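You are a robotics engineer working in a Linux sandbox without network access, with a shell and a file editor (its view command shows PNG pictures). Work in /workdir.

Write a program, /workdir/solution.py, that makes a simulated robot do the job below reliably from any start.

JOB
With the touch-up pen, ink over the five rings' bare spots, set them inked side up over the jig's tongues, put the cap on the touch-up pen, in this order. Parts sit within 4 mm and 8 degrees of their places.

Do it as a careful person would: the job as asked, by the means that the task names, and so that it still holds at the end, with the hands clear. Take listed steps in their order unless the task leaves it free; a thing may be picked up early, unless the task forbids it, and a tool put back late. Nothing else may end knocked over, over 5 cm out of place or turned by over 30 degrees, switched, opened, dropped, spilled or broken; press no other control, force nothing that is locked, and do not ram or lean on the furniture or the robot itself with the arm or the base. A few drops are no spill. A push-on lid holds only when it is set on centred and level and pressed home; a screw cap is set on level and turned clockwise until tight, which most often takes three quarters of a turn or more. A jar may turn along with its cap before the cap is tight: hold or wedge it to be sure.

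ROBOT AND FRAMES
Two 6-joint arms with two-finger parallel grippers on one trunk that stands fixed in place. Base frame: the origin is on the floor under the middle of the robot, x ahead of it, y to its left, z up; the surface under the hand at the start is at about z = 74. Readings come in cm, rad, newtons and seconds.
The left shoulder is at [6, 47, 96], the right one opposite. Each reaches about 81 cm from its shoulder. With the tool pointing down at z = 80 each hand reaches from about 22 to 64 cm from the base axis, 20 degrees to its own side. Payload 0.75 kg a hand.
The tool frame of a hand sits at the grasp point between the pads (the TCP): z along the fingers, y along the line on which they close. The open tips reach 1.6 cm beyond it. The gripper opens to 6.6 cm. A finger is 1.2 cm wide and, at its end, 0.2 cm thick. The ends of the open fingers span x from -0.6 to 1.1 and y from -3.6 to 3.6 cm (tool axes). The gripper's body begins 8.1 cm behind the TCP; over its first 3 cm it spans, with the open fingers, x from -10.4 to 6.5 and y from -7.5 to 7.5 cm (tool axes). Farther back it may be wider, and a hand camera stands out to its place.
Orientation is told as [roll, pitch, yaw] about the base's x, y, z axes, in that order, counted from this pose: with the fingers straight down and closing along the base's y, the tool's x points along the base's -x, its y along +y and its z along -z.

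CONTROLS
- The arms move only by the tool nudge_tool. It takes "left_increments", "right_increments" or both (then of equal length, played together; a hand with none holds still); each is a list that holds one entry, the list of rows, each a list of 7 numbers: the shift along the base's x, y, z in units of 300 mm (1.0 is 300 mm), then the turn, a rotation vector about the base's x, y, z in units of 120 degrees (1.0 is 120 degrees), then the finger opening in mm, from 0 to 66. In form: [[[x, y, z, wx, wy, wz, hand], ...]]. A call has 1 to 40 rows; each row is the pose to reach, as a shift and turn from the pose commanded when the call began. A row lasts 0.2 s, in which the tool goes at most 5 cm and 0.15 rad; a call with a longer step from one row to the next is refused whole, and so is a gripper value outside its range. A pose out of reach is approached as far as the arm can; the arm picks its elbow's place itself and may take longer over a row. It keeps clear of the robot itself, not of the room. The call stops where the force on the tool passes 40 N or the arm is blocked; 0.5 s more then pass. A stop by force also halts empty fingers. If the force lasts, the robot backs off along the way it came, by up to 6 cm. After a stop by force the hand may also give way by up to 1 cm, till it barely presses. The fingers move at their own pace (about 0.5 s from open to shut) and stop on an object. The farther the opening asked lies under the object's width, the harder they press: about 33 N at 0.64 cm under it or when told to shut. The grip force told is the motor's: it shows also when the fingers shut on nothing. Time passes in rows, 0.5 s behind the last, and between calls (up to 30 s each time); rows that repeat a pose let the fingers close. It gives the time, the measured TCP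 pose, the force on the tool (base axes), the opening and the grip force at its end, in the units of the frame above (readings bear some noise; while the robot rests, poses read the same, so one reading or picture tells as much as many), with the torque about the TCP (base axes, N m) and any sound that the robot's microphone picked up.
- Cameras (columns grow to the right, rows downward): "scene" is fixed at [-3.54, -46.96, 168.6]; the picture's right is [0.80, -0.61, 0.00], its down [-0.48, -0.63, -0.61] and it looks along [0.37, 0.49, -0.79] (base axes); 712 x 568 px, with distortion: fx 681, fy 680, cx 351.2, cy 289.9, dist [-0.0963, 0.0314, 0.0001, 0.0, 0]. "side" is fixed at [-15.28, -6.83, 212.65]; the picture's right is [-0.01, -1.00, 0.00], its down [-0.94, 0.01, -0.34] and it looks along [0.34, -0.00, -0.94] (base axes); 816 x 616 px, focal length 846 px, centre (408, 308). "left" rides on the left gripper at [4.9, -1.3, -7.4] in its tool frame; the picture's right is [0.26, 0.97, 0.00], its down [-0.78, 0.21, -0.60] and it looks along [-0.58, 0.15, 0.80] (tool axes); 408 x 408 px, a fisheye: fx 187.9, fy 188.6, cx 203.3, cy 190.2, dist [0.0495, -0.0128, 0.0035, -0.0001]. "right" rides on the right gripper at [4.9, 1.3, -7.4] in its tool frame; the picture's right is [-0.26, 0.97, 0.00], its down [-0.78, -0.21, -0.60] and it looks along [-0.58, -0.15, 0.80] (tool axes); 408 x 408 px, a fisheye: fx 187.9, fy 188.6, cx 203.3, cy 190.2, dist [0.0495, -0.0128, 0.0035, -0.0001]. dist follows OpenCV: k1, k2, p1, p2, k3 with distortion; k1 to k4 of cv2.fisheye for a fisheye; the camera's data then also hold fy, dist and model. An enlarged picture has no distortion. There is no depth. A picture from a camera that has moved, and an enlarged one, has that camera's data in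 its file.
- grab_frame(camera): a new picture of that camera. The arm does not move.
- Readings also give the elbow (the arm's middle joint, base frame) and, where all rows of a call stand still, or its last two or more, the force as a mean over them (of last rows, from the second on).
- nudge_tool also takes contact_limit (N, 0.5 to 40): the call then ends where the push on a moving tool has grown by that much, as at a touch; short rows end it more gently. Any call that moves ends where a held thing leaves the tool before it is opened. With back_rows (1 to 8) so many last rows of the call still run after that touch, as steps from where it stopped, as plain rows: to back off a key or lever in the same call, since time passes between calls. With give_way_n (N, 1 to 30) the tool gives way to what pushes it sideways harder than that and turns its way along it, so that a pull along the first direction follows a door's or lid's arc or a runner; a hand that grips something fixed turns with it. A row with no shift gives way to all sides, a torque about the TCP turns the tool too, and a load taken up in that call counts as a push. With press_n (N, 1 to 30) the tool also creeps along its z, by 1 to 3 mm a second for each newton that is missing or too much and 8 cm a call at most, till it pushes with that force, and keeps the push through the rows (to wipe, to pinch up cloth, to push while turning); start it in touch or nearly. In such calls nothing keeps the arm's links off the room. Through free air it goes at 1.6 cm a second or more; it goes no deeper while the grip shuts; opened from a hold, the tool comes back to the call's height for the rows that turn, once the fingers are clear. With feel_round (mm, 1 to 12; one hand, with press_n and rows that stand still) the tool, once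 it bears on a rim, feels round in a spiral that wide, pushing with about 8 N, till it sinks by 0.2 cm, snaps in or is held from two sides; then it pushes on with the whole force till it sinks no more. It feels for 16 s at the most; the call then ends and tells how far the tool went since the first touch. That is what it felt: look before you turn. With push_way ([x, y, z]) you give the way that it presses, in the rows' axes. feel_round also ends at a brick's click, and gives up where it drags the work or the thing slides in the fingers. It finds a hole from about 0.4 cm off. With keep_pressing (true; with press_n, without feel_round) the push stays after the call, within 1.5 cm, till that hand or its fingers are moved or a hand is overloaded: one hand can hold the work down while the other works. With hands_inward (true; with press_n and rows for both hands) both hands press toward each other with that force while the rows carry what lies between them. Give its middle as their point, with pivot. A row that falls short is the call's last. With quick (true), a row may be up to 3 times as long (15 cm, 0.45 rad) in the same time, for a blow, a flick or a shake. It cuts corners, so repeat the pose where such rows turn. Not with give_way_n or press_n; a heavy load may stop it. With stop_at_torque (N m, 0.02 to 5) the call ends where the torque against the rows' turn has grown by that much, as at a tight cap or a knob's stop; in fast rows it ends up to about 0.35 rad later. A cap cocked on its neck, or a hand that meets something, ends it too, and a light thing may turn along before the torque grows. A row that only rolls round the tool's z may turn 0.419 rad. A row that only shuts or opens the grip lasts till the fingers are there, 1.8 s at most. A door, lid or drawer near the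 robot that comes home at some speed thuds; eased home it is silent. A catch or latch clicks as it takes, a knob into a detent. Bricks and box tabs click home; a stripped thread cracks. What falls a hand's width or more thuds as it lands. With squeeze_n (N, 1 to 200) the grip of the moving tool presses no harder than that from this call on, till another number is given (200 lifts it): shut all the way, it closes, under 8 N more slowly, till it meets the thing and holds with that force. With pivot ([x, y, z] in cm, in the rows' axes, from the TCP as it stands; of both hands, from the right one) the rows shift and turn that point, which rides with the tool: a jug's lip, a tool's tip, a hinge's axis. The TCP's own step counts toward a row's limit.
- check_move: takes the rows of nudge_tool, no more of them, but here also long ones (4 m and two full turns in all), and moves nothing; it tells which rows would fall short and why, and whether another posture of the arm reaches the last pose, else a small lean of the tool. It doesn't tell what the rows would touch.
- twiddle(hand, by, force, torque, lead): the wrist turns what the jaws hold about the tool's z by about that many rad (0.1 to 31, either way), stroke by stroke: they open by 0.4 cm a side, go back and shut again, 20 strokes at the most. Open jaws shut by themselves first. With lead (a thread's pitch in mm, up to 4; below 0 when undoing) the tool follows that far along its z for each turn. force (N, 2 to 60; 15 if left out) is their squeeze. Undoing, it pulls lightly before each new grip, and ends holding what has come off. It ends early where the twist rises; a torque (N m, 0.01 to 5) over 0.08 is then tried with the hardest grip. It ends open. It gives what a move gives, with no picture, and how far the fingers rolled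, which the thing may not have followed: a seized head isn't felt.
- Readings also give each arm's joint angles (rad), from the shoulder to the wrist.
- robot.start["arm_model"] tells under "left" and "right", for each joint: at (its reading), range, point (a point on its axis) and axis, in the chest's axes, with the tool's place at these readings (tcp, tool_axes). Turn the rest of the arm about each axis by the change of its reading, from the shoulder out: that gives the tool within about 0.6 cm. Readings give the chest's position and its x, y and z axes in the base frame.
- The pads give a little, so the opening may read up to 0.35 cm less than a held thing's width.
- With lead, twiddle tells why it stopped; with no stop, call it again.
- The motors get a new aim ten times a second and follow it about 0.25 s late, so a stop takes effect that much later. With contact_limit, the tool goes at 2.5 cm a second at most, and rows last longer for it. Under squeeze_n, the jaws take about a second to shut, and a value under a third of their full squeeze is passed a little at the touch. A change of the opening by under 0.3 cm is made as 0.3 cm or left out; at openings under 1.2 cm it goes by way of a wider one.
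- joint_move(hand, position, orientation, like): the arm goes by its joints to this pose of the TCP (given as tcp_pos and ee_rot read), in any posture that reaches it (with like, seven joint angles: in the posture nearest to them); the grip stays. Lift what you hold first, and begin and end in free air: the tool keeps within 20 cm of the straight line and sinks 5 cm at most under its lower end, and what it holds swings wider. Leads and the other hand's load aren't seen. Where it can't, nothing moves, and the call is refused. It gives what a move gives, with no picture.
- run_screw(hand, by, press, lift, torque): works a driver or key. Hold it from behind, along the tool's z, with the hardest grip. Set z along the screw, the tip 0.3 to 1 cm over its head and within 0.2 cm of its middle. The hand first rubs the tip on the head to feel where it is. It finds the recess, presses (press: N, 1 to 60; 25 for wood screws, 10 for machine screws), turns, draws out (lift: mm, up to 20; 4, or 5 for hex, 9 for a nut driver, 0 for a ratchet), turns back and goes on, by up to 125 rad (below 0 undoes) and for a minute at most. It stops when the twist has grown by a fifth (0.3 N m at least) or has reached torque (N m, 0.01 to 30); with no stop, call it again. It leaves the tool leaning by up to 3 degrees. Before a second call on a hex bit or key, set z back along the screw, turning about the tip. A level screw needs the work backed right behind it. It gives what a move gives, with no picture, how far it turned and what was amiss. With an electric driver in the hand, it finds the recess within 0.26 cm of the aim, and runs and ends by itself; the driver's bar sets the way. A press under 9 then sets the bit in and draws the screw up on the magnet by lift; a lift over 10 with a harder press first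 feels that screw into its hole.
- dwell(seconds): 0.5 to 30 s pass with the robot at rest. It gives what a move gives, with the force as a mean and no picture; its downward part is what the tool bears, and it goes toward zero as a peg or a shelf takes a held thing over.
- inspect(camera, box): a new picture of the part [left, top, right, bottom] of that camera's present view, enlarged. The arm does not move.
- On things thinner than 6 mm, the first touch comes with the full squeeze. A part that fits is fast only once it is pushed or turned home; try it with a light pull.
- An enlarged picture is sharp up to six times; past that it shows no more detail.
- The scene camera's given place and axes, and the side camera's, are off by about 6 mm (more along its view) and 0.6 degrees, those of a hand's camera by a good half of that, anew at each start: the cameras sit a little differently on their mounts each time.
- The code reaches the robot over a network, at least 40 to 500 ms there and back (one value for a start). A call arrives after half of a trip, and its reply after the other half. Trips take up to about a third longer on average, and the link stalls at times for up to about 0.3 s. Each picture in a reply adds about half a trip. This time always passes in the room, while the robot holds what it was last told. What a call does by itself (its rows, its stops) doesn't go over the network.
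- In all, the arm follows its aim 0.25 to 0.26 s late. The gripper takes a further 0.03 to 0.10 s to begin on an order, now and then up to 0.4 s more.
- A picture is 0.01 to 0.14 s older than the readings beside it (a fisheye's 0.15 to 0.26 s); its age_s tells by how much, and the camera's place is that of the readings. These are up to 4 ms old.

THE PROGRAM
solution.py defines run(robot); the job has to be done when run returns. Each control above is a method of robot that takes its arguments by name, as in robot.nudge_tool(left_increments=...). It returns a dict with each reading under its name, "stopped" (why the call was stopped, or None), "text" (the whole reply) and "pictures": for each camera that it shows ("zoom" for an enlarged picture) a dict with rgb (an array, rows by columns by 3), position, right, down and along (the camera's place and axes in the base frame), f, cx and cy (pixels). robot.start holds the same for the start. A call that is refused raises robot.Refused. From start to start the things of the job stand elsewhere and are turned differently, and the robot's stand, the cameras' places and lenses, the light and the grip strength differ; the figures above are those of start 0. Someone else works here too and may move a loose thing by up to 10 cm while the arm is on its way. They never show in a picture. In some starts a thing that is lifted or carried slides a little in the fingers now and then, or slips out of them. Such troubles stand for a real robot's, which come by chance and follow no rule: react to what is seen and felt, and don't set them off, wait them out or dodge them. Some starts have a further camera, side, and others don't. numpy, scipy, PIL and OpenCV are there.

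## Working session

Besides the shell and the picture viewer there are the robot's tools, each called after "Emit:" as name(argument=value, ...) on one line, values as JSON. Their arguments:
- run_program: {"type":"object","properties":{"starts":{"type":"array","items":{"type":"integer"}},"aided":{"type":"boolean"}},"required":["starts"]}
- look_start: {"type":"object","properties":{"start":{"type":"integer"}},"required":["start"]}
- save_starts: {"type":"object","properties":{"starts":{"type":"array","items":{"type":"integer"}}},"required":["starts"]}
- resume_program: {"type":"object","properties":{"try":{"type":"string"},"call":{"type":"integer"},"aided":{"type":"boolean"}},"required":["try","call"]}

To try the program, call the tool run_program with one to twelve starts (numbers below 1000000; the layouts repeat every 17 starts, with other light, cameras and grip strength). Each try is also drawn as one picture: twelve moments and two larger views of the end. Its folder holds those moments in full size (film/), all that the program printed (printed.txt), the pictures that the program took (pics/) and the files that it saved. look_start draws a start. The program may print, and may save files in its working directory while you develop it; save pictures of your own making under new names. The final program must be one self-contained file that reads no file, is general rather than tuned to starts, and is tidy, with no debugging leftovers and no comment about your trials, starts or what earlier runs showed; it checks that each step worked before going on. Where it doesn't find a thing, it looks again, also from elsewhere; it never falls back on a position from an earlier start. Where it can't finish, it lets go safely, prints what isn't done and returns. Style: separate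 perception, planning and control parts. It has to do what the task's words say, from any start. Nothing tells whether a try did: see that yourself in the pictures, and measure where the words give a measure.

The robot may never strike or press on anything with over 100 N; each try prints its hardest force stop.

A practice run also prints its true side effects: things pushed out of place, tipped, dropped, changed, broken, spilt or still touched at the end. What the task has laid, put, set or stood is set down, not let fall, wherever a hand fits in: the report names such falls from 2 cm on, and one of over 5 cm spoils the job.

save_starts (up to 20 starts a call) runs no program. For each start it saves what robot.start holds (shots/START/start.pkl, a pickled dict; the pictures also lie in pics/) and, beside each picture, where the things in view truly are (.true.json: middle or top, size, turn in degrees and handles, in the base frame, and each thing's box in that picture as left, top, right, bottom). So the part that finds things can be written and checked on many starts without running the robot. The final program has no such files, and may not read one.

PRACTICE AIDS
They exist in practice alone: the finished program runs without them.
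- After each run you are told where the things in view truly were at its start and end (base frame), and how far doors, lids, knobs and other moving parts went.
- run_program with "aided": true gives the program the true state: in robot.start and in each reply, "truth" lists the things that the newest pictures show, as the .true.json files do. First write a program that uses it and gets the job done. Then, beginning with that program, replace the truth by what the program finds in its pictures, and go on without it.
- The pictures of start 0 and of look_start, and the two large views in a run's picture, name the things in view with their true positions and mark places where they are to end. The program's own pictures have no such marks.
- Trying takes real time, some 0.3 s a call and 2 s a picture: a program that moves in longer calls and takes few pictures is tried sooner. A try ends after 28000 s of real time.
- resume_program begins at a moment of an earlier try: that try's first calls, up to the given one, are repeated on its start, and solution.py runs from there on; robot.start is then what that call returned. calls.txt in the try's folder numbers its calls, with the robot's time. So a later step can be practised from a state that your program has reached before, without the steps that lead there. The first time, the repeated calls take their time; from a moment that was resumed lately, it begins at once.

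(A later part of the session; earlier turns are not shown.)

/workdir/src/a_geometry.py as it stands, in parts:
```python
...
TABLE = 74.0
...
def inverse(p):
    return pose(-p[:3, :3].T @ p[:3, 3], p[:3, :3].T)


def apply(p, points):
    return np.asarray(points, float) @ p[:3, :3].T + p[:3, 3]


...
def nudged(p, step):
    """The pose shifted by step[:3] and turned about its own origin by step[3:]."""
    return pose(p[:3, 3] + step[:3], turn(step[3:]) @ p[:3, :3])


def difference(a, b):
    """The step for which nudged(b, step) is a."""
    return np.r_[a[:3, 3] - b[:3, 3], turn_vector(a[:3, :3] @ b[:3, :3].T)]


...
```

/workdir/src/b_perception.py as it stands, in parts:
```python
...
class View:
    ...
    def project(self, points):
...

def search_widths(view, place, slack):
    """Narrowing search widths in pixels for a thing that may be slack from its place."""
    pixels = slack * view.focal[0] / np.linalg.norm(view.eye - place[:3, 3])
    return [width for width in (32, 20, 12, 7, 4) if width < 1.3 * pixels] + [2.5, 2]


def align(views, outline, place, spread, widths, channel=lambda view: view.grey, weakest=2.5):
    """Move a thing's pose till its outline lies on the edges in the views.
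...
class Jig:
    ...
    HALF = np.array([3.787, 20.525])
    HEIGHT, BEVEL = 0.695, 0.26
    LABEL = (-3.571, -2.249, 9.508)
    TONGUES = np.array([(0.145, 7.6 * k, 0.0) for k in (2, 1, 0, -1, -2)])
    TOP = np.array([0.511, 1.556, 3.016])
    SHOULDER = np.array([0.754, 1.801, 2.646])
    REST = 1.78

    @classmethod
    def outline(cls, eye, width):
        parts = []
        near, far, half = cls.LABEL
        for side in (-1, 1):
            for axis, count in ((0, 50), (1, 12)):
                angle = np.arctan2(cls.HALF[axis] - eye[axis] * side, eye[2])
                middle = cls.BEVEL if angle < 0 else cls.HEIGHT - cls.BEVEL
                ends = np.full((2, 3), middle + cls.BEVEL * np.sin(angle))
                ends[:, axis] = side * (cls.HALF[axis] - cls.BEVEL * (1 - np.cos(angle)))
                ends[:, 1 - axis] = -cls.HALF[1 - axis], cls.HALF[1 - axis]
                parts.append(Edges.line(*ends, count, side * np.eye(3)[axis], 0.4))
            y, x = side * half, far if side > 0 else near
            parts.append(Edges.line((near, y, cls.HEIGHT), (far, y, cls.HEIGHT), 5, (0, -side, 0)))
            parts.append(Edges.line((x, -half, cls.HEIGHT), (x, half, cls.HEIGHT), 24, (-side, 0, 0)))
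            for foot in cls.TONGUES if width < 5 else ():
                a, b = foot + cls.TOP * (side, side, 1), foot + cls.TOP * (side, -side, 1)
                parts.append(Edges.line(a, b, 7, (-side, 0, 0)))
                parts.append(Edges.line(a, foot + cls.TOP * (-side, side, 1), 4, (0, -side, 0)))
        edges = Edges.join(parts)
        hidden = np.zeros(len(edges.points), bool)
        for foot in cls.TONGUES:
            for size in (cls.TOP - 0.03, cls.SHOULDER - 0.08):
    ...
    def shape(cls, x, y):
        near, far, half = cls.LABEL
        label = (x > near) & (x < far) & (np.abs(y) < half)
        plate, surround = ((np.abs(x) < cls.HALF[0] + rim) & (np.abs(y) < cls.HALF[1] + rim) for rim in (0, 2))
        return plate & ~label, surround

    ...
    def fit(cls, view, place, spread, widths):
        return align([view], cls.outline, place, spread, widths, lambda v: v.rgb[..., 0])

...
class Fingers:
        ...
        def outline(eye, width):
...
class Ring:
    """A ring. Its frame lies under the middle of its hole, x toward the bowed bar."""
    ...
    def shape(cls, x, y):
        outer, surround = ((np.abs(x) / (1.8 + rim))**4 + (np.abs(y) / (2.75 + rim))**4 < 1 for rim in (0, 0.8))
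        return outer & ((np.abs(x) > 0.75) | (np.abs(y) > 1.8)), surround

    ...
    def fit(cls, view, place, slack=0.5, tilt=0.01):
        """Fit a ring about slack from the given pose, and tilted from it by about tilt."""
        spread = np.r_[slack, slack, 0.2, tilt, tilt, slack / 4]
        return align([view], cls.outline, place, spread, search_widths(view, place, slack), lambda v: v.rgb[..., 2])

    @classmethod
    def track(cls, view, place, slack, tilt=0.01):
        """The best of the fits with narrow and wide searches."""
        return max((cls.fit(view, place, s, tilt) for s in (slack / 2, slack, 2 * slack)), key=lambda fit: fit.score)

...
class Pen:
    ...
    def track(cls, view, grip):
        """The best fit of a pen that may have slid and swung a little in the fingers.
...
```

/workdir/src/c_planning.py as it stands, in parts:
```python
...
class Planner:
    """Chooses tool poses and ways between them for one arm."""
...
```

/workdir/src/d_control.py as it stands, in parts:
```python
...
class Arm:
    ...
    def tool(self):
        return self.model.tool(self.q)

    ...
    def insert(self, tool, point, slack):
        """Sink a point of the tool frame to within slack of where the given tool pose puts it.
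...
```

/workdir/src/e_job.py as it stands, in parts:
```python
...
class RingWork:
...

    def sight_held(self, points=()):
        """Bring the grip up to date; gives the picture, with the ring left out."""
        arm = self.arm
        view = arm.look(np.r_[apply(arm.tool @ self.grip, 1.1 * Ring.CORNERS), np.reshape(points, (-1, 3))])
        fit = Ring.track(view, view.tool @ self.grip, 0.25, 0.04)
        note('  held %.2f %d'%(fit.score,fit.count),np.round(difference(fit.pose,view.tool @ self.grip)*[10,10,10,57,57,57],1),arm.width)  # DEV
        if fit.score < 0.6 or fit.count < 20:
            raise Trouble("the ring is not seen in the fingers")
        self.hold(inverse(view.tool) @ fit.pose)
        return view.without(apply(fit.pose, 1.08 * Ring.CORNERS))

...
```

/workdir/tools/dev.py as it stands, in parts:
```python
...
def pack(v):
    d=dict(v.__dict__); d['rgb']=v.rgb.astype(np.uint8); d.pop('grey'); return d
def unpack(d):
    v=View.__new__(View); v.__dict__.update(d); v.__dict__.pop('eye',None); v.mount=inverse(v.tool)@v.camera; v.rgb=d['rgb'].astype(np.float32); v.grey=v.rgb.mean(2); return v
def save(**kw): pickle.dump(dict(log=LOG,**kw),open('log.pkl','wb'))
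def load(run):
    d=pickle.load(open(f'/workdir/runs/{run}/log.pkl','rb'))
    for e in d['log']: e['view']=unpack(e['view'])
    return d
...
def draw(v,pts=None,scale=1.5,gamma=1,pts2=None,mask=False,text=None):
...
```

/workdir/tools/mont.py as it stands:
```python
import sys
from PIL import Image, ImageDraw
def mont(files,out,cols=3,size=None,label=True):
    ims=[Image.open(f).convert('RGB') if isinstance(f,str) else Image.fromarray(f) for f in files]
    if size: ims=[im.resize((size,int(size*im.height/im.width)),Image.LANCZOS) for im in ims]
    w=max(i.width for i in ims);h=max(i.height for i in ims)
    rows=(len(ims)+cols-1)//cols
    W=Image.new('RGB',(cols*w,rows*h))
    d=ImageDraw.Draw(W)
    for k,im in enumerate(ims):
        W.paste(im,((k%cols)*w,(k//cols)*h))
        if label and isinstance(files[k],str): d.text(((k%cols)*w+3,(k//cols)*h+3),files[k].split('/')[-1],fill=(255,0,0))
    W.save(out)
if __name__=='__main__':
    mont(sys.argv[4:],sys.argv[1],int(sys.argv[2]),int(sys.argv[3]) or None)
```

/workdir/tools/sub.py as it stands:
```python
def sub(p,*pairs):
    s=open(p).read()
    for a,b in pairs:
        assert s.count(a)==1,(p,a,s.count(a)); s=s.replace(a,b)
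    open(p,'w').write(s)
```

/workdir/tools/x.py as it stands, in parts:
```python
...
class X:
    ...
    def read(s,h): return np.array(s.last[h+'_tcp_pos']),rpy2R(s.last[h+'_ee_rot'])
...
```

Emit:
run_program(starts=[9], aided=true)

```text
start 9: the program ran to its end; ended at 9 s after 5 calls; force stops 0; side effects: none; picture: runs/042_start9/film.png
truly, at the start (base frame, cm): touch-up pen middle [51.4, -29.2, 81.7], turned -83.0 degrees; drying jig middle [58.4, 4.0, 75.5], turned -90.0 degrees; coated ring middle [50.3, 31.6, 74.2], turned 134.0 degrees; coated ring middle [35.1, -8.3, 74.2], turned 23.0 degrees; coated ring middle [47.7, 16.5, 74.2], turned -54.0 degrees; coated ring middle [38.6, -18.7, 74.2], turned 105.0 degrees; coated ring middle [45.1, -9.3, 74.2], turned 59.0 degrees; pen holder middle [51.1, -25.9, 77.3], turned -83.0 degrees; pen cap middle [50.8, -23.1, 76.5], turned -83.0 degrees; ring bundle middle [54.6, -64.0, 76.1], turned -75.0 degrees
truly, at the end (base frame, cm): touch-up pen middle [51.4, -29.2, 81.7], turned -83.0 degrees; drying jig middle [58.4, 4.0, 75.5], turned -90.0 degrees; coated ring middle [50.3, 31.6, 74.2], turned 134.0 degrees; coated ring middle [35.1, -8.3, 74.2], turned 23.0 degrees; coated ring middle [47.7, 16.5, 74.2], turned -54.0 degrees; coated ring middle [38.6, -18.7, 74.2], turned 105.0 degrees; coated ring middle [45.1, -9.3, 74.2], turned 59.0 degrees; pen holder middle [51.1, -25.9, 77.3], turned -83.0 degrees; ring bundle middle [54.6, -64.0, 76.1], turned -75.0 degrees; pen cap middle [50.8, -23.1, 76.5], turned -83.0 degrees
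ight_grasp_force': 0.1, 'right_joint angles': [-0.007, 0.34, 0.0, 0.965, 0.023, 0.801, -0.019], 'right_elbow': [21.61, -47.1, 122.28], "right joints allow a turn about the tool's z of": [2.967, -2.967], 'chest position': [-0.0, 0.0, 96.01], 'chest axes': [[1.0, 0.0, 0.0], [0.0, 1.0, 0.0], [0.0, 0.0, 1.0]]}
time_s: 7.2
left_tcp_pos: [34.98, 5.68, 101.79]
left_ee_rot: [0.012, 0.009, -0.002]
left_wrist_force: [-0.2, -0.7, 0.4]
left_torque: [0.02, 0.01, 0.01]
left_gripper_width: 6.61
left_grasp_force: 0.0
left_joint angles: [0.96, 0.559, 0.0, 0.895, 0.0, 1.702, 0.958]
left_elbow: [17.99, 29.79, 118.29]
right_tcp_pos: [67.73, -47.12, 120.02]
right_ee_rot: [0.012, -1.037, -0.002]
right_wrist_force: [6.9, -1.4, 3.0]
right_torque: [-0.03, 0.08, -0.01]
right_gripper_width: 6.61
right_grasp_force: 0.1
right_joint angles: [-0.007, 0.34, 0.0, 0.965, 0.023, 0.801, -0.019]
right_elbow: [21.61, -47.1, 122.28]
right joints allow a turn about the tool's z of: [2.967, -2.967]
chest position: [-0.0, 0.0, 96.01]

[ 71.87 -47.16 121.66]
== check
{'stopped': None, 'right hand would fall short': 'row 1 (row 1: the arm is stretched; short by 9.2 cm and 0.0 rad; no clear posture reaches the last pose from here)'}
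right hand would fall short: row 1 (row 1: the arm is stretched; short by 9.2 cm and 0.0 rad; no clear posture reaches the last pose from here)
== jm
{'stopped': None, 'time_s': 8.9, 'right_tcp_pos': [40.5, -45.02, 103.91], 'right_ee_rot': [0.0, 0.028, 0.002], 'right_wrist_force': [4.9, 0.2, 0.7], 'right_torque': [0.04, -0.1, 0.02], 'right_gripper_width': 6.61, 'right_grasp_force': 0.1, 'right_joint angles': [0.058, -0.024, 0.0, 1.672, 0.002, 1.524, 0.054], 'right_elbow': [11.21, -46.7, 126.1], 'chest position': [-0.0, 0.0, 96.01], 'chest axes': [[1.0, 0.0, 0.0], [0.0, 1.0, 0.0], [0.0, 0.0, 1.0]]}
time_s: 8.9
left_tcp_pos: [34.98, 5.67, 101.79]
left_ee_rot: [0.012, 0.009, -0.002]
left_wrist_force: [0.7, 0.2, 0.5]
left_torque: [0.04, 0.01, 0.0]
left_gripper_width: 6.61
left_grasp_force: 0.0
left_joint angles: [0.96, 0.559, 0.0, 0.895, 0.0, 1.702, 0.956]
left_elbow: [17.99, 29.79, 118.29]
right_tcp_pos: [40.5, -45.02, 103.91]
right_ee_rot: [0.0, 0.028, 0.002]
right_wrist_force: [4.9, 0.2, 0.7]
right_torque: [0.04, -0.1, 0.02]
right_gripper_width: 6.61
right_grasp_force: 0.1
right_joint angles: [0.058, -0.024, 0.0, 1.672, 0.002, 1.524, 0.054]
right_elbow: [11.21, -46.7, 126.1]
chest position: [-0.0, 0.0, 96.01]
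chest axes: [[1.0, 0.0, 0.0], [0.0, 1.0, 0.0], [0.0, 0.0, 1.0]]
```

```bash
cd /workdir; grep -vE '^(left_|chest|right_(torq|grip|grasp|elbow)|right joints)' runs/042_start9/printed.txt | cut -c1-500 | head -40
```

```text
[-0.01  0.61  0.47  0.02  1.   -0.02] [-0.    0.59  0.49  0.    0.99 -0.  ] 0.19596402491454712
== normal
{'stopped': None, 'time_s': 5.0, 'right_tcp_pos': [71.87, -47.16, 121.66], 'right_ee_rot': [0.002, -1.061, 0.007], 'right_wrist_force': [-5.1, 0.2, -1.7], 'right_torque': [-0.05, 0.09, -0.03], 'right_gripper_width': 6.61, 'right_grasp_force': 0.1, 'right_joint angles': [-0.007, 0.606, 0.0, 0.473, 0.017, 1.004, -0.017], 'right_elbow': [28.0, -47.1, 117.31], "right joints allow a turn about the tool's z of": [2.967, -2.967], 'chest position': [-0.0, 0.0, 96.01], 'chest axes': [[1.0, 0.0, 0.0], [0.
time_s: 5.0
right_tcp_pos: [71.87, -47.16, 121.66]
right_ee_rot: [0.002, -1.061, 0.007]
right_wrist_force: [-5.1, 0.2, -1.7]
right_joint angles: [-0.007, 0.606, 0.0, 0.473, 0.017, 1.004, -0.017]
c
== out
{'stopped': None, 'time_s': 5.8, 'right_tcp_pos': [72.5, -47.13, 122.18], 'right_ee_rot': [0.004, -1.077, 0.007], 'right_wrist_force': [-2.0, 1.3, -0.7], 'right_torque': [-0.04, -0.13, -0.05], 'right_gripper_width': 6.61, 'right_grasp_force': 0.1, 'right_joint angles': [-0.007, 0.705, 0.0, 0.278, 0.016, 1.084, -0.016], 'right_elbow': [30.0, -47.2, 115.0], 'right hand out of reach, approached as far as the arm can': 'row 1 (row 1: the arm is stretched; short by 0.7 cm and 0.0 rad)', "right joints
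time_s: 5.8
right_tcp_pos: [72.5, -47.13, 122.18]
right_ee_rot: [0.004, -1.077, 0.007]
right_wrist_force: [-2.0, 1.3, -0.7]
right_joint angles: [-0.007, 0.705, 0.0, 0.278, 0.016, 1.084, -0.016]
right hand out of reach, approached as far as the arm can: row 1 (row 1: the arm is stretched; short b
== back
{'stopped': None, 'time_s': 7.2, 'right_tcp_pos': [67.73, -47.12, 120.02], 'right_ee_rot': [0.012, -1.037, -0.002], 'right_wrist_force': [6.9, -1.4, 3.0], 'right_torque': [-0.03, 0.08, -0.01], 'right_gripper_width': 6.61, 'right_grasp_force': 0.1, 'right_joint angles': [-0.007, 0.34, 0.0, 0.965, 0.023, 0.801, -0.019], 'right_elbow': [21.61, -47.1, 122.28], "right joints allow a turn about the tool's z of": [2.967, -2.967], 'chest position': [-0.0, 0.0, 96.01], 'chest axes': [[1.0, 0.0, 0.0], [0.
time_s: 7.2
right_tcp_pos: [67.73, -47.12, 120.02]
right_ee_rot: [0.012, -1.037, -0.002]
right_wrist_force: [6.9, -1.4, 3.0]
right_joint angles: [-0.007, 0.34, 0.0, 0.965, 0.023, 0.801, -0.019]

[ 71.87 -47.16 121.66]
== check
{'stopped': None, 'right hand would fall short': 'row 1 (row 1: the arm is stretched; short by 9.2 cm and 0.0 rad; no clear posture reaches the last pose from here)'}
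right hand would fall short: row 1 (row 1: the arm is stretched; short by 9.2 cm and 0.0 rad; no clear posture reaches the last pose from here)
== jm
{'stopped': None, 'time_s': 8.9, 'right_tcp_pos': [40.5, -45.02, 103.91], 'right_ee_rot': [0.0, 0.028, 0.002], 'right_wrist_force': [4.9, 0.2, 0.7], 'right_torque': [0.04, -0.1, 0.02], 'right_gripper_width': 6.61, 'right_grasp_force': 0.1, 'right_joint angles': [0.058, -0.024, 0.0, 1.672, 0.002, 1.524, 0.054], 'right_elbow': [11.21, -46.7, 126.1], 'chest position': [-0.0, 0.0, 96.01], 'chest axes': [[1.0, 0.0, 0.0], [0.0, 1.0, 0.0], [0.0, 0.0, 1.0]]}
time_s: 8.9
right_tcp_pos: [40.5, -45.02, 103.91]
right_ee_rot: [0.0, 0.028, 0.002]
right_wrist_force: [4.9, 0.2, 0.7]
right_joint angles: [0.058, -0.024, 0.0, 1.672, 0.002, 1.524, 0.054]
```

```bash
cd /workdir; grep -B4 'TROUBLE a ring is not where' runs/041_start9/notes.txt | grep -v low; cat > /tmp/l.py <<'E'
import sys; sys.path.insert(0,'/workdir/tools')
from dev import *
L=load('041_start9')['log']
ims=[draw(L[k]['view'],scale=300/408,gamma=.8,text=str(k)+L[k]['tag'][-20:]) for k in (126,127,148,149)]
m=np.array(Image.open('/workdir/runs/041_start9/m.png').convert('RGB')); top=np.hstack(ims); m=np.pad(m,((0,0),(0,top.shape[1]-m.shape[1]),(0,0)))
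Image.fromarray(np.vstack([top,m])).save('/tmp/m.png')
E
python /tmp/l.py; grep -A75 'STEP ink 3 t 219' runs/041_start9/notes.txt | grep -v low | cut -c1-100
```

```text
STEP fetch 3 t 692.2 look 126
  plan 3 right 4 None
  lying 0.81 101 [-1.1 -0.7 -0.7  0.1 -0.1  0. ]
  lying 0.73 90 [-0.8  0.  -0.8  0.  -0.  -0. ]
TROUBLE a ring is not where it was ['fetch', 'pick', 'sight_lying']
--
STEP fetch 2 t 848.4 look 148
  plan 2 left 4 None
  lying 0.86 107 [-0.8  2.4  0.5  0.1  0.1 -0. ]
  lying 0.71 88 [-1.7  0.1  0.5 -0.1 -0.2 -0.1]
TROUBLE a ring is not where it was ['fetch', 'pick', 'sight_lying']
STEP find_ring_again 2 t 856.7 look 150
STEP fetch 0 t 866.5 look 153
  plan 0 left 2 None
  lying 0.00 0 [ 0.  0.  0.  0. -0.  0.]
TROUBLE a ring is not where it was ['fetch', 'pick', 'sight_lying']
STEP ink 3 t 219.5 look 43
  pen 0.91 lean 28.3 [ 0.41 -0.01  8.37] w 1.04
  pen 0.92 lean 27.9 [ 0.44 -0.02  8.35] w 1.04
ring 3 area 11.31 t 224.5
  pen 0.88 lean 28.0 [ 0.44 -0.02  8.36] w 1.04
  pen 0.88 lean 28.3 [ 0.41 -0.02  8.37] w 1.04
   touch [-0.4  0.4  1.2] F 4.7 nearer 0.00
  pen 0.92 lean 27.6 [ 0.44 -0.04  8.33] w 1.04
ring 3 area 8.88 t 236.0
  pen 0.89 lean 27.4 [ 0.47 -0.02  8.33] w 1.04
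  pen 0.88 lean 27.5 [ 0.45 -0.01  8.33] w 1.04
   touch [1.2 0.8 0.6] F 6.1 nearer -0.10
  pen 0.87 lean 26.4 [ 0.49 -0.02  8.25] w 1.04
ring 3 area 7.81 t 258.4
  pen 0.89 lean 25.9 [ 0.54 -0.03  8.24] w 1.04
  pen 0.84 lean 26.2 [ 0.52 -0.02  8.26] w 1.04
   touch [-0.3  0.5  0.8] F 6.5 nearer -0.15
  pen 0.88 lean 25.2 [ 0.55 -0.05  8.2 ] w 1.04
ring 3 area 1.94 t 272.2
  pen 0.93 lean 25.0 [ 0.59 -0.02  8.2 ] w 1.04
  pen 0.89 lean 24.0 [ 0.61 -0.03  8.14] w 1.04
   touch [-1.6  1.2  1. ] F 9.3 nearer -0.21
  pen 0.94 lean 22.4 [ 0.68 -0.05  8.05] w 1.04
ring 3 area 1.75 t 286.9
  pen 0.92 lean 22.1 [ 0.71 -0.05  8.05] w 1.04
  pen 0.88 lean 21.4 [ 0.7  -0.05  8.  ] w 1.04
   touch [-0.5 -0.2  1.3] F 10.1 nearer -0.29
  pen 0.91 lean 19.0 [ 0.75 -0.06  7.97] w 1.04
ring 3 area 1.94 t 302.2
  pen 0.91 lean 18.9 [ 0.76 -0.06  7.97] w 1.04
  pen 0.90 lean 19.1 [ 0.74 -0.06  7.98] w 1.04
   touch [-2.3 -0.6  1.2] F 3.9 nearer -0.30
  pen 0.90 lean 18.9 [ 0.76 -0.06  7.97] w 1.04
ring 3 area 0.00 t 313.1
STEP ink 4 t 314.7 look 63
```

View /tmp/m.png

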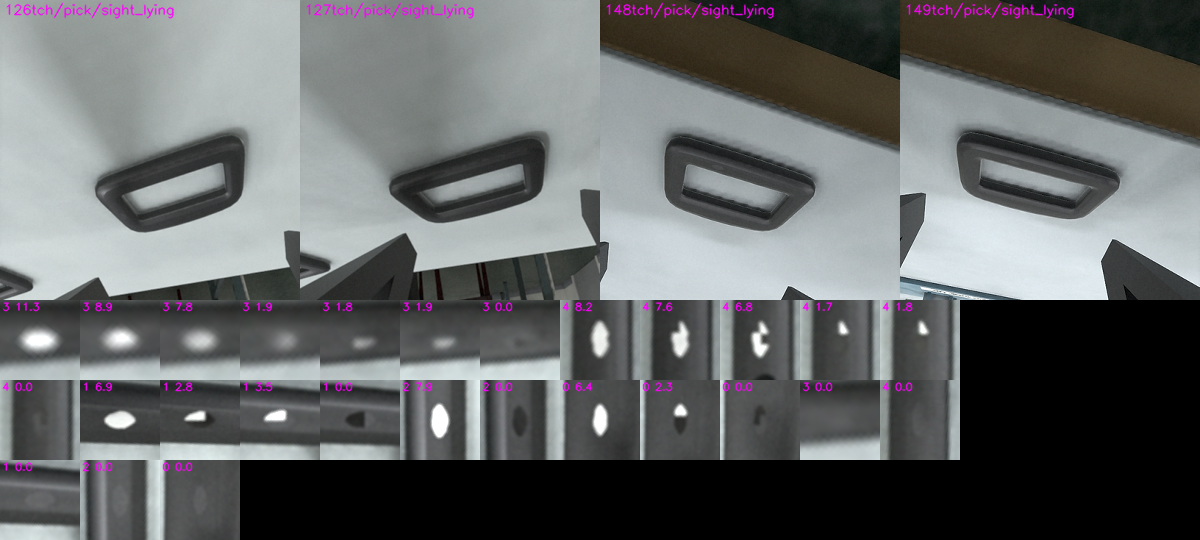

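```bash
cd /workdir; sed -n '/STEP take_to_ink t 198/,/STEP ink 3 t 219/p;/STEP ink 4 t 314/,/STEP ink 3 t 592/p' runs/041_start9/notes.txt | grep -v ' low' | cut -c1-100 | awk '!/^  pen/ || !p {print} {p=/^  pen/}'; sed -n '/STEP ink 3 t 219/,/t 258/p' runs/041_start9/notes.txt | grep -E 'low|touch'
```

```text
STEP take_to_ink t 198.7 look 40
  holder 0.93 102 [ 0.7  0.3  1.2  0.   0.  -0. ]
  holder 0.93 86 [ 0.5 -0.7 -0.4 -0.  -0.  -0. ]
  pen 0.90 lean 28.5 [ 0.4  -0.02  8.38] w 1.04
STEP ink 3 t 219.5 look 43
STEP ink 4 t 314.7 look 63
  pen 0.83 lean 19.3 [ 0.73 -0.05  8.02] w 1.04
ring 4 area 8.19 t 319.6
  pen 0.89 lean 19.4 [ 0.71 -0.03  8.02] w 1.04
   touch [2.7 0.2 0.4] F 4.3 nearer -0.30
  pen 0.82 lean 19.4 [ 0.72 -0.05  8.03] w 1.04
ring 4 area 7.56 t 340.3
  pen 0.92 lean 19.5 [ 0.7  -0.05  8.03] w 1.04
   touch [-0.6  0.9  0.3] F 3.3 nearer -0.30
  pen 0.87 lean 19.5 [ 0.7  -0.05  8.03] w 1.04
ring 4 area 6.81 t 360.1
  pen 0.89 lean 19.5 [ 0.7  -0.05  8.04] w 1.04
   touch [1.  1.6 0.1] F 3.6 nearer -0.30
  pen 0.82 lean 18.3 [ 0.73 -0.05  7.98] w 1.04
ring 4 area 1.69 t 382.1
  pen 0.89 lean 18.2 [ 0.74 -0.05  7.98] w 1.04
   touch [-0.4  1.3  0.6] F 4.9 nearer -0.30
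  pen 0.87 lean 17.7 [ 0.75 -0.05  7.96] w 1.04
ring 4 area 1.75 t 398.1
  pen 0.87 lean 17.8 [ 0.75 -0.05  7.96] w 1.04
   touch [-1.3 -0.6  0.7] F 2.8 nearer -0.30
  pen 0.82 lean 17.6 [ 0.76 -0.06  7.96] w 1.04
ring 4 area 0.00 t 409.1
STEP ink 1 t 410.8 look 80
  pen 0.84 lean 17.9 [ 0.74 -0.06  7.97] w 1.04
ring 1 area 6.94 t 414.8
  pen 0.87 lean 17.8 [ 0.75 -0.05  7.98] w 1.04
   touch [0.3 0.6 0.6] F 3.9 nearer -0.30
  pen 0.83 lean 16.4 [ 0.79 -0.06  7.91] w 1.04
ring 1 area 2.81 t 430.7
STEP put_back t 432.3 look 85
  put_back foot [3.  0.  0.6] [0.   0.   0.38]
  pen 0.84 lean 16.7 [ 0.64 -0.01  8.17] w 1.04
  holder 0.95 91 [-0.6 -0.5  0.4 -0.  -0.  -0.2]
  pen 0.79 lean 16.8 [ 0.63 -0.01  8.17] w 1.04
  holder 0.92 89 [-0.3  0.2 -0.2 -0.   0.   0. ]
  peck [ 1.2  1.4 25.8] [ 3.2  0.9 11.3]
  peck [-0.5  2.  -2.8] [-1.4  0.7  5.2]
  holder 0.92 98 [0.2 1.8 0.4 0.  0.  0. ]
STEP take_to_ink t 496.0 look 90
  holder 0.93 101 [-0.1 -0.  -0.2  0.  -0.  -0. ]
  holder 0.93 87 [ 0.9 -1.4 -0.6 -0.  -0.  -0. ]
  pen 0.92 lean 29.6 [-0.   -0.03  8.11] w 1.04
STEP ink 1 t 509.2 look 93
  pen 0.87 lean 29.6 [ 0.   -0.02  8.1 ] w 1.04
ring 1 area 3.50 t 515.2
  pen 0.92 lean 29.7 [-0.01 -0.02  8.11] w 1.04
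   touch [-0.6 -2.5  1.4] F 7.1 nearer 0.00
  pen 0.95 lean 29.6 [-0.   -0.02  8.11] w 1.04
ring 1 area 0.00 t 525.2
STEP ink 2 t 526.8 look 98
  pen 0.94 lean 29.5 [ 0.   -0.03  8.1 ] w 1.04
ring 2 area 7.88 t 531.1
  pen 0.91 lean 29.6 [-0.   -0.02  8.11] w 1.04
   touch [1.  0.7 0.7] F 4.1 nearer -0.11
  pen 0.94 lean 29.6 [-0.01 -0.02  8.11] w 1.04
ring 2 area 0.00 t 549.2
STEP ink 0 t 550.8 look 103
  pen 0.95 lean 29.4 [ 0.01 -0.04  8.1 ] w 1.04
ring 0 area 6.44 t 554.6
  pen 0.94 lean 29.6 [-0.   -0.04  8.11] w 1.04
   touch [-0.3 -0.5  0.1] F 4.8 nearer -0.16
  pen 0.94 lean 29.2 [ 0.02 -0.04  8.1 ] w 1.04
ring 0 area 2.31 t 570.8
  pen 0.95 lean 29.2 [ 0.02 -0.04  8.1 ] w 1.04
   touch [0.1 0.4 0.2] F 3.7 nearer -0.17
  pen 0.97 lean 29.2 [ 0.02 -0.04  8.1 ] w 1.04
ring 0 area 0.00 t 590.5
STEP ink 3 t 592.1 look 111
      low [-1.  -1.3  5.4] -0.1 [-0.3  0.3 -0. ]
      low [-1.1 -0.7  5.6] 1.3 [-0.1  0.3 -0.1]
      low [-0.2 -0.2  5. ] 1.5 [-0.   0.2 -0.3]
      low [0.3 0.1 5.2] 1.9 [ 0.1  0.2 -0.4]
      low [-1.1  0.6  4.3] 2.4 [ 0.1  0.3 -0.4]
      low [-0.6  0.9  4.5] 4.7 [ 0.1  0.3 -0.6]
   touch [-0.4  0.4  1.2] F 4.7 nearer 0.00
      low [-0.8 -0.2  5.6] -0.6 [ 0.1 -0.   0.1]
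      low [ 0.4 -0.7  5.2] -0.6 [-0.  -0.4  0. ]
      low [ 0.8 -0.2  5.4] 0.2 [ 0.1 -0.4 -0.2]
      low [1.2 0.4 5.6] 0.1 [ 0.2 -0.5 -0.3]
      low [1.1 0.2 5.5] -0.4 [ 0.2 -0.4 -0.4]
      low [0.5 0.9 5.5] 0.2 [ 0.2 -0.4 -0.3]
      low [0.5 1.2 5.6] 0.8 [ 0.2 -0.5 -0.2]
      low [-0.3  1.2  5.3] 1.8 [ 0.3 -0.3 -0.2]
      low [-0.9  0.   4.8] 0.2 [ 0.  -0.3 -0.1]
      low [-0.4 -0.1  5. ] 1.6 [ 0.1 -0.2 -0.2]
      low [ 1.7 -0.5  4.3] 1.1 [ 0.1 -0.5 -0.5]
      low [0.4 1.1 3.7] 2.2 [ 0.2 -0.5 -0.3]
      low [-0.   1.2  2.9] 1.8 [ 0.2 -0.4 -0.1]
      low [-0.7  0.5  2.5] 3.4 [ 0.3 -0.2 -0.1]
      low [0.8 0.3 2.5] 6.1 [ 0.3 -0.3 -0.8]
   touch [1.2 0.8 0.6] F 6.1 nearer -0.10
```

```bash
cd /workdir; for r in 034_start0 037_start1 038_start1 038_start2 038_start3 038_start4 041_start9; do echo == $r; awk '/STEP take_to/{t=1;print $2} /^  pen/{ if(t){print "   first",$0; t=0}; l=$0} /STEP put_back/{print "   last ",l}' runs/$r/notes.txt 2>/dev/null; done; grep -h -E '^  held' runs/03[48]*/notes.txt runs/041*/notes.txt | awk '{print $2}' | sort -n | tr '\n' ' '
```

```text
== 034_start0
take_to_ink
   first   pen 0.82 lean 29.1 [0.21 0.02 8.62] w 1.02
   last    pen 0.96 lean 29.3 [0.29 0.   8.96] w 1.02
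   last    pen 0.69 lean 29.5 [0.33 0.01 8.9 ] w 1.02
   last    pen 0.76 lean 29.5 [0.34 0.01 8.88] w 1.02
   last    pen 0.82 lean 29.4 [0.35 0.01 8.88] w 1.02
take_to_cap
   first   pen 0.79 lean 10.6 [ 0.32 -0.    8.26] w 1.05
   last    pen 0.70 lean 10.0 [ 0.49 -0.01  8.18] w 1.05
   last    pen 0.83 lean 12.6 [ 0.35 -0.    8.04] w 1.05
== 037_start1
== 038_start1
take_to_ink
   first   pen 0.90 lean 29.7 [ 0.27 -0.01  8.26] w 1.04
   last    pen 0.92 lean 18.1 [ 0.59 -0.    8.71] w 1.03
take_to_cap
   first   pen 0.85 lean 9.7 [0.03 0.05 8.25] w 1.04
   last    pen 0.74 lean 10.8 [ 0.18 -0.02  7.86] w 1.04
== 038_start2
take_to_ink
   first   pen 0.84 lean 28.6 [0.3  0.01 8.41] w 1.04
   last    pen 0.94 lean 25.5 [ 0.54 -0.01  8.67] w 1.04
take_to_cap
   first   pen 0.83 lean 10.2 [0.16 0.   8.25] w 1.07
   last    pen 0.76 lean 12.3 [ 0.21 -0.02  8.  ] w 1.07
== 038_start3
take_to_ink
   first   pen 0.94 lean 30.1 [ 0.17 -0.02  8.13] w 1.05
take_to_ink
   first   pen 0.92 lean 29.0 [0.12 0.01 8.37] w 1.05
take_to_ink
   first   pen 0.91 lean 28.6 [0.16 0.03 8.19] w 1.05
take_to_ink
   first   pen 0.93 lean 28.5 [0.19 0.02 8.21] w 1.05
== 038_start4
take_to_ink
   first   pen 0.86 lean 29.1 [0.1  0.02 8.25] w 1.03
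   last    pen 0.87 lean 20.4 [0.38 0.02 8.44] w 1.04
take_to_ink
   first   pen 0.86 lean 28.9 [0.22 0.01 8.28] w 1.03
   last    pen 0.93 lean 28.3 [0.32 0.01 8.19] w 1.03
take_to_ink
   first   pen 0.54 lean 37.6 [-0.29  0.14  8.06] w 1.04
   last    pen 0.93 lean 26.7 [ 0.42 -0.02  8.22] w 1.04
take_to_ink
   first   pen 0.82 lean 29.9 [0.12 0.04 8.59] w 1.04
   last    pen 0.93 lean 28.9 [0.35 0.04 8.53] w 1.03
take_to_ink
   first   pen 0.85 lean 27.8 [0.27 0.04 8.19] w 1.04
   last    pen 0.96 lean 27.3 [0.3  0.03 8.21] w 1.04
take_to_ink
   first   pen 0.92 lean 30.9 [-0.04 -0.01  8.17] w 1.04
   last    pen 0.97 lean 31.0 [-0.13 -0.    8.28] w 1.04
take_to_ink
   first   pen 0.83 lean 28.2 [0.19 0.03 8.32] w 1.04
   last    pen 0.95 lean 27.7 [0.28 0.03 8.25] w 1.04
take_to_ink
   first   pen 0.87 lean 28.9 [0.24 0.03 8.45] w 1.03
   last    pen 0.94 lean 28.4 [0.34 0.04 8.37] w 1.03
take_to_ink
   first   pen 0.79 lean 29.3 [0.05 0.06 8.62] w 1.04
   last    pen 0.97 lean 28.5 [0.26 0.05 8.43] w 1.03
take_to_ink
   first   pen 0.81 lean 28.4 [0.28 0.01 8.34] w 1.03
   last    pen 0.95 lean 27.9 [0.33 0.01 8.31] w 1.03
take_to_ink
   first   pen 0.84 lean 27.5 [0.14 0.03 8.11] w 1.04
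   last    pen 0.95 lean 27.1 [0.12 0.02 8.17] w 1.04
take_to_ink
   first   pen 0.87 lean 27.5 [0.28 0.03 8.29] w 1.03
   last    pen 0.96 lean 27.1 [0.31 0.   8.28] w 1.03
take_to_ink
   first   pen 0.87 lean 30.4 [0.09 0.02 8.25] w 1.04
   last    pen 0.97 lean 30.5 [0.07 0.02 8.3 ] w 1.04
take_to_ink
   first   pen 0.87 lean 28.9 [0.22 0.03 8.23] w 1.04
   last    pen 0.94 lean 28.6 [0.25 0.03 8.22] w 1.04
take_to_ink
   first   pen 0.92 lean 29.7 [0.17 0.03 8.28] w 1.04
   last    pen 0.97 lean 29.6 [0.14 0.04 8.34] w 1.04
take_to_ink
   first   pen 0.91 lean 30.6 [-0.    0.01  8.34] w 1.04
   last    pen 0.97 lean 30.7 [-0.07  0.01  8.55] w 1.04
take_to_ink
   first   pen 0.90 lean 27.9 [0.26 0.04 8.28] w 1.04
   last    pen 0.95 lean 27.6 [0.26 0.04 8.29] w 1.04
take_to_ink
   first   pen 0.76 lean 28.1 [0.29 0.05 8.32] w 1.03
   last    pen 0.95 lean 27.5 [0.41 0.04 8.21] w 1.03
take_to_ink
   first   pen 0.88 lean 30.2 [0.04 0.03 8.3 ] w 1.04
== 041_start9
take_to_ink
   first   pen 0.90 lean 28.5 [ 0.4  -0.02  8.38] w 1.04
   last    pen 0.83 lean 16.4 [ 0.79 -0.06  7.91] w 1.04
take_to_ink
   first   pen 0.92 lean 29.6 [-0.   -0.03  8.11] w 1.04
   last    pen 0.96 lean 29.3 [ 0.02 -0.04  8.12] w 1.04
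0.62 0.62 0.66 0.67 0.68 0.68 0.71 0.75 0.78 0.79 0.80 0.82 0.82 0.82 0.83 0.83 0.83 0.83 0.83 0.84 0.84 0.85 0.85 0.86 0.87 0.88 0.88 0.88 0.89 0.89 0.89 0.90 0.90 0.90 0.90 0.91 0.91 0.91 0.91 0.91 0.91 0.92 0.92 0.92 0.92 0.92 0.92 0.92 0.92 0.93 0.93 0.93 0.93 0.93 0.94 0.94 0.94 0.94 0.94 0.94 0.94 0.95 0.95 0.95 0.95 0.95 0.96 0.96 0.96 0.96 0.96 0.96 0.96 0.96 0.96 0.97 0.97 0.97 0.97 0.97 0.97 0.97 0.97 0.97 0.97 0.97 0.97 0.97 0.97 0.98 0.98 0.98 0.98 0.99 0.99 0.99 0.99 0.99 0.99 1.00 1.00 1.00 1.00 1.00 1.00 1.00 1.00 1.00 1.00 1.00 1.00 1.00 
```

```bash
cd /workdir; cat tools/sub.py; python - <<'E'
import sys; sys.path.insert(0,'tools')
from sub import sub
sub('src/b_perception.py',
('''def search_widths(view, place, slack):
    """Narrowing search widths in pixels for a thing that may be slack from its place."""
    pixels = slack * view.focal[0] / np.linalg.norm(view.eye - place[:3, 3])
    return [width for width in (32, 20, 12, 7, 4) if width < 1.3 * pixels] + [2.5, 2]
''','''def search_widths(view, place, slack, grain=0.0):
    """Narrowing search widths in pixels for a thing that may be slack from its place, down to grain."""
    scale = view.focal[0] / np.linalg.norm(view.eye - place[:3, 3])
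    finest = max(2, grain * scale)
    return [width for width in (32, 20, 12, 7, 4) if 1.3 * finest < width < 1.3 * slack * scale] + [1.25 * finest, finest]
'''),
('''        return align([view], cls.outline, place, spread, search_widths(view, place, slack), lambda v: v.rgb[..., 2])
''','''        return align([view], cls.outline, place, spread, search_widths(view, place, slack, 0.1), lambda v: v.rgb[..., 2])
'''))
E
cat > /tmp/held2.py <<'E'
import sys; sys.path.insert(0,'/workdir/tools')
from dev import *
def crop(v,P,pts,pts2=None,size=600,text=''):
    u=v.project(apply(P,Ring.CORNERS)); c=u.mean(0); h=np.ptp(u,axis=0).max()*.65
    s=size/(2*h); im=draw(v,pts,scale=s,gamma=.7,pts2=pts2); im=np.pad(im,((size,size),(size,size),(0,0)))
    x,y=(c*s).astype(int)+size; im=im[y-size//2:y+size//2,x-size//2:x+size//2].copy(); cv2.putText(im,text,(4,14),0,.45,(255,0,255),1,cv2.LINE_AA); return im
def opts(v,P): return apply(P,Ring.outline(apply(inverse(P),v.eye),2).points)
ims=[]; DATA=[]
for run in ('034_start0','038_start1','038_start2','038_start4','041_start9'):
    L=load(run)['log']; line=''
    for k,e in enumerate(L):
        if 'sight_held' not in e['tag']: continue
        v=e['view']
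        if 'pick' in e['tag']:
            f=max((Ring.fit(v,v.tool@g,.2,.02) for _,g,_ in Planner.GRIPS),key=lambda f:f.score*f.count); g=inverse(v.tool)@f.pose; line+='\n%d %.2f'%(k,f.score); continue
        P=v.tool@g; n=Ring.fit(v,P,.05,.01); f=Ring.track(v,P,.25,.04); d=difference(f.pose,P)
        DATA.append((run,k,e['tag'],pack(v),g))
        line+=' | %s %.2f %.2f %.1f %.1f'%('S' if 'seat' in e['tag'] else 'T',n.score,f.score,10*np.linalg.norm(d[:3]),57*np.linalg.norm(d[3:]))
        if n.score<.82: ims.append(crop(v,P,opts(v,P),None,240,'%s %d %.2f'%(run[-8:],k,n.score)))
        if f.score>.85: g=inverse(v.tool)@f.pose
    print(run,line)
mont(ims,'/tmp/m.png',5); pickle.dump(DATA,open('/tmp/held.pkl','wb'))
E
python /tmp/held2.py
```

```text
def sub(p,*pairs):
    s=open(p).read()
    for a,b in pairs:
        assert s.count(a)==1,(p,a,s.count(a)); s=s.replace(a,b)
    open(p,'w').write(s)
034_start0 
30 1.00 | T 1.00 1.00 0.1 0.1
96 1.00 | S 0.99 0.99 0.5 0.3 | S 0.94 0.96 0.3 1.0
102 1.00 | T 1.00 1.00 0.0 0.1
107 0.99 | S 0.98 0.98 0.9 1.4 | S 1.00 1.00 0.3 1.7
113 1.00 | S 0.72 0.92 2.6 1.7 | S 0.82 0.82 0.1 0.5
119 1.00 | S 0.90 0.90 0.7 0.3 | S 0.89 0.89 0.4 0.6
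125 1.00 | S 0.91 0.91 0.5 0.3 | S 0.97 0.97 0.1 0.4
038_start1 
30 1.00 | T 1.00 1.00 0.2 0.4
35 1.00
45 1.00
50 1.00 | T 1.00 1.00 0.1 0.1
55 1.00 | T 0.43 1.00 4.4 0.4
140 1.00 | S 0.63 1.00 3.8 0.4 | S 0.97 1.00 0.1 1.3
146 1.00 | S 0.83 0.83 0.5 0.4 | S 0.84 0.84 0.3 0.2
152 1.00 | S 0.91 0.91 0.3 0.8 | S 0.96 0.97 0.2 0.5
158 1.00 | S 0.92 0.92 0.4 0.5 | S 0.85 0.85 0.3 0.4
164 1.00 | S 0.90 0.89 0.3 0.5 | S 0.78 0.79 0.2 0.4
038_start2 
30 0.99 | T 1.00 1.00 0.1 0.3
35 1.00 | T 1.00 1.00 0.1 0.2
101 1.00 | T 1.00 1.00 0.1 0.2
105 0.99 | S 1.00 1.00 0.8 0.4 | S 1.00 1.00 0.2 0.2
111 0.99 | S 1.00 1.00 0.7 0.0 | S 0.98 0.98 0.1 0.4
117 1.00 | S 0.91 0.91 0.3 0.4 | S 0.80 0.80 0.4 0.4
123 1.00 | S 1.00 1.00 0.4 0.2 | S 1.00 1.00 0.2 0.3
129 1.00 | S 0.85 0.85 0.6 0.6 | S 0.82 0.82 0.4 0.4
038_start4 
30 1.00 | T 1.00 1.00 0.2 0.2
35 1.00 | T 1.00 1.00 0.1 0.0
43 1.00 | T 1.00 1.00 1.4 0.6
138 0.99 | S 0.52 0.92 1.6 8.3 | S 0.60 0.60 1.4 1.2 | S 0.57 0.66 1.5 5.4 | S 0.69 0.77 1.3 5.3 | S 0.54 0.66 2.1 8.9 | S 0.49 0.72 2.1 9.0
150 0.99 | S 0.99 0.99 0.8 0.5 | S 0.84 0.84 0.3 0.6
041_start9 
32 1.00 | T 1.00 1.00 0.1 0.2
37 1.00 | T 1.00 1.00 0.1 0.1
133 0.99 | S 1.00 1.00 0.6 0.4 | S 0.93 0.94 0.1 0.2
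139 1.00 | T 1.00 1.00 0.1 0.3
144 0.99 | S 1.00 1.00 0.5 0.2 | S 1.00 1.00 0.1 0.2
159 0.82 | S 0.99 0.99 0.9 0.9 | S 0.25 0.71 6.2 8.8
```

View /tmp/m.png

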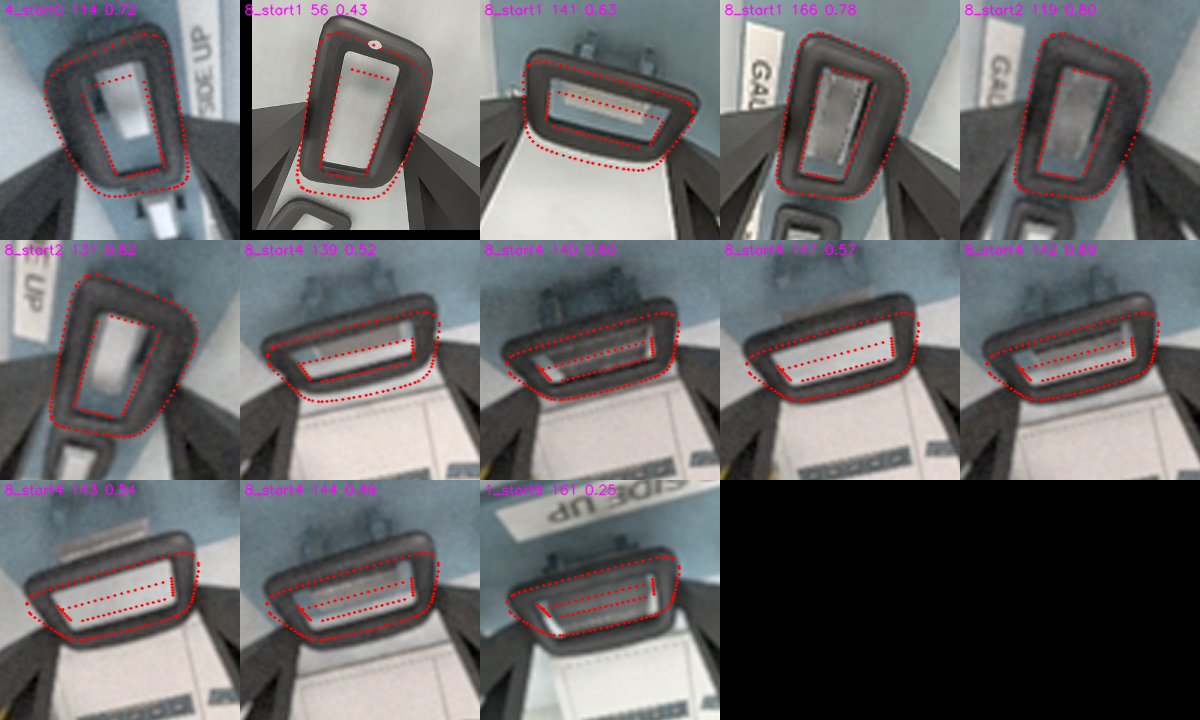

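```bash
cd /workdir; python - <<'E'
import sys; sys.path.insert(0,'tools')
from sub import sub
sub('src/b_perception.py',
('''    @classmethod
    def detect(cls, view, height=TABLE):
''','''    @classmethod
    def track_held(cls, view, grip):
        """The best fit of a ring that may have slid and swung in the fingers; a change has to fit clearly better."""
        kept = best = cls.fit(view, view.tool @ grip, 0.1, 0.02)
        for degrees in (0, -8, 8, -16, 16, -24, 24, -34, 34, -45, 45):
            if best.score > 0.93:
                break
            swung = view.tool @ nudged(grip, np.r_[0, 0, 0, 0, np.radians(degrees), 0])
            fit = cls.fit(view, cls.fit(view, swung, 0.6, 0.05).pose, 0.2, 0.05)
            best = fit if fit.score > max(best.score, kept.score + 0.08) else best
        return best

    @classmethod
    def detect(cls, view, height=TABLE):
'''))
E
cat > /tmp/held3.py <<'E'
import sys; sys.path.insert(0,'/workdir/tools')
from dev import *
exec(open('/tmp/held2.py').read().split('ims=[]')[0].split('import *')[1])
ims=[]
for run,k,tag,v,g in pickle.load(open('/tmp/held.pkl','rb')):
    v=unpack(v); t=time.time(); f=Ring.track_held(v,g); d=difference(inverse(v.tool)@f.pose,g)*[10,10,10,57,57,57]
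    if f.score<.9 or abs(d).max()>1.5: print(run,k,'%.2f'%f.score,np.round(d,1),'%.1fs'%(time.time()-t))
    if abs(d).max()>1.5: ims.append(crop(v,f.pose,None,opts(v,f.pose),240,'%s %d %.2f'%(run[-8:],k,f.score)))
mont(ims,'/tmp/m.png',5)
E
python /tmp/held3.py
```

```text
034_start0 114 0.90 [ 2.4  0.   0.6  0.1 -0.6  1.2] 0.3s
034_start0 115 0.82 [-0.  -0.1  0.1 -0.1 -0.2 -0. ] 0.3s
034_start0 121 0.89 [-0.1  0.1  0.4  0.2 -0.1 -0.1] 0.3s
038_start1 56 1.00 [ 4.4  0.   0.5  0.1  0.4 -0. ] 0.0s
038_start1 141 1.00 [ 3.8  0.2 -0.4 -0.4 -0.1 -0.3] 0.0s
038_start1 147 0.83 [-0.1  0.2  0.4  0.1 -0.   0.1] 0.3s
038_start1 148 0.84 [-0.1  0.1  0.3  0.   0.   0.1] 0.4s
038_start1 160 0.85 [-0.1  0.1  0.1  0.  -0.3  0.1] 0.3s
038_start1 165 0.90 [-0.1  0.3  0.2  0.2 -0.  -0. ] 0.3s
038_start1 166 0.79 [-0.1 -0.1  0.2  0.1  0.1  0.1] 0.3s
038_start2 119 0.80 [-0.1 -0.   0.3  0.1 -0.2  0.1] 0.3s
038_start2 130 0.85 [-0.3  0.1  0.5 -0.3  0.2  0.1] 0.3s
038_start2 131 0.82 [ 0.1  0.2  0.2 -0.1  0.   0.2] 0.3s
038_start4 139 1.00 [ 4.8  0.  -1.7 -0.4 -0.7 -2.5] 0.0s
038_start4 140 0.76 [  2.6   0.3  -2.2  -1.7 -12.6   0.1] 0.4s
038_start4 141 1.00 [  2.5   0.1  -1.3  -1.  -19.1  -0.5] 0.0s
038_start4 142 0.88 [  2.5   0.2  -1.3  -0.5 -19.3  -0.7] 0.3s
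038_start4 143 1.00 [  1.8   0.2  -1.7  -1.5 -26.7  -1.1] 0.1s
038_start4 144 0.95 [  1.8   0.2  -1.9  -1.7 -26.1  -1.3] 0.1s
038_start4 152 0.83 [-0.2 -0.   0.   0.1  0.1  0.3] 0.3s
041_start9 161 0.98 [ -1.1   0.4  -4.2   0.2 -25.3  -0.8] 0.1s
```

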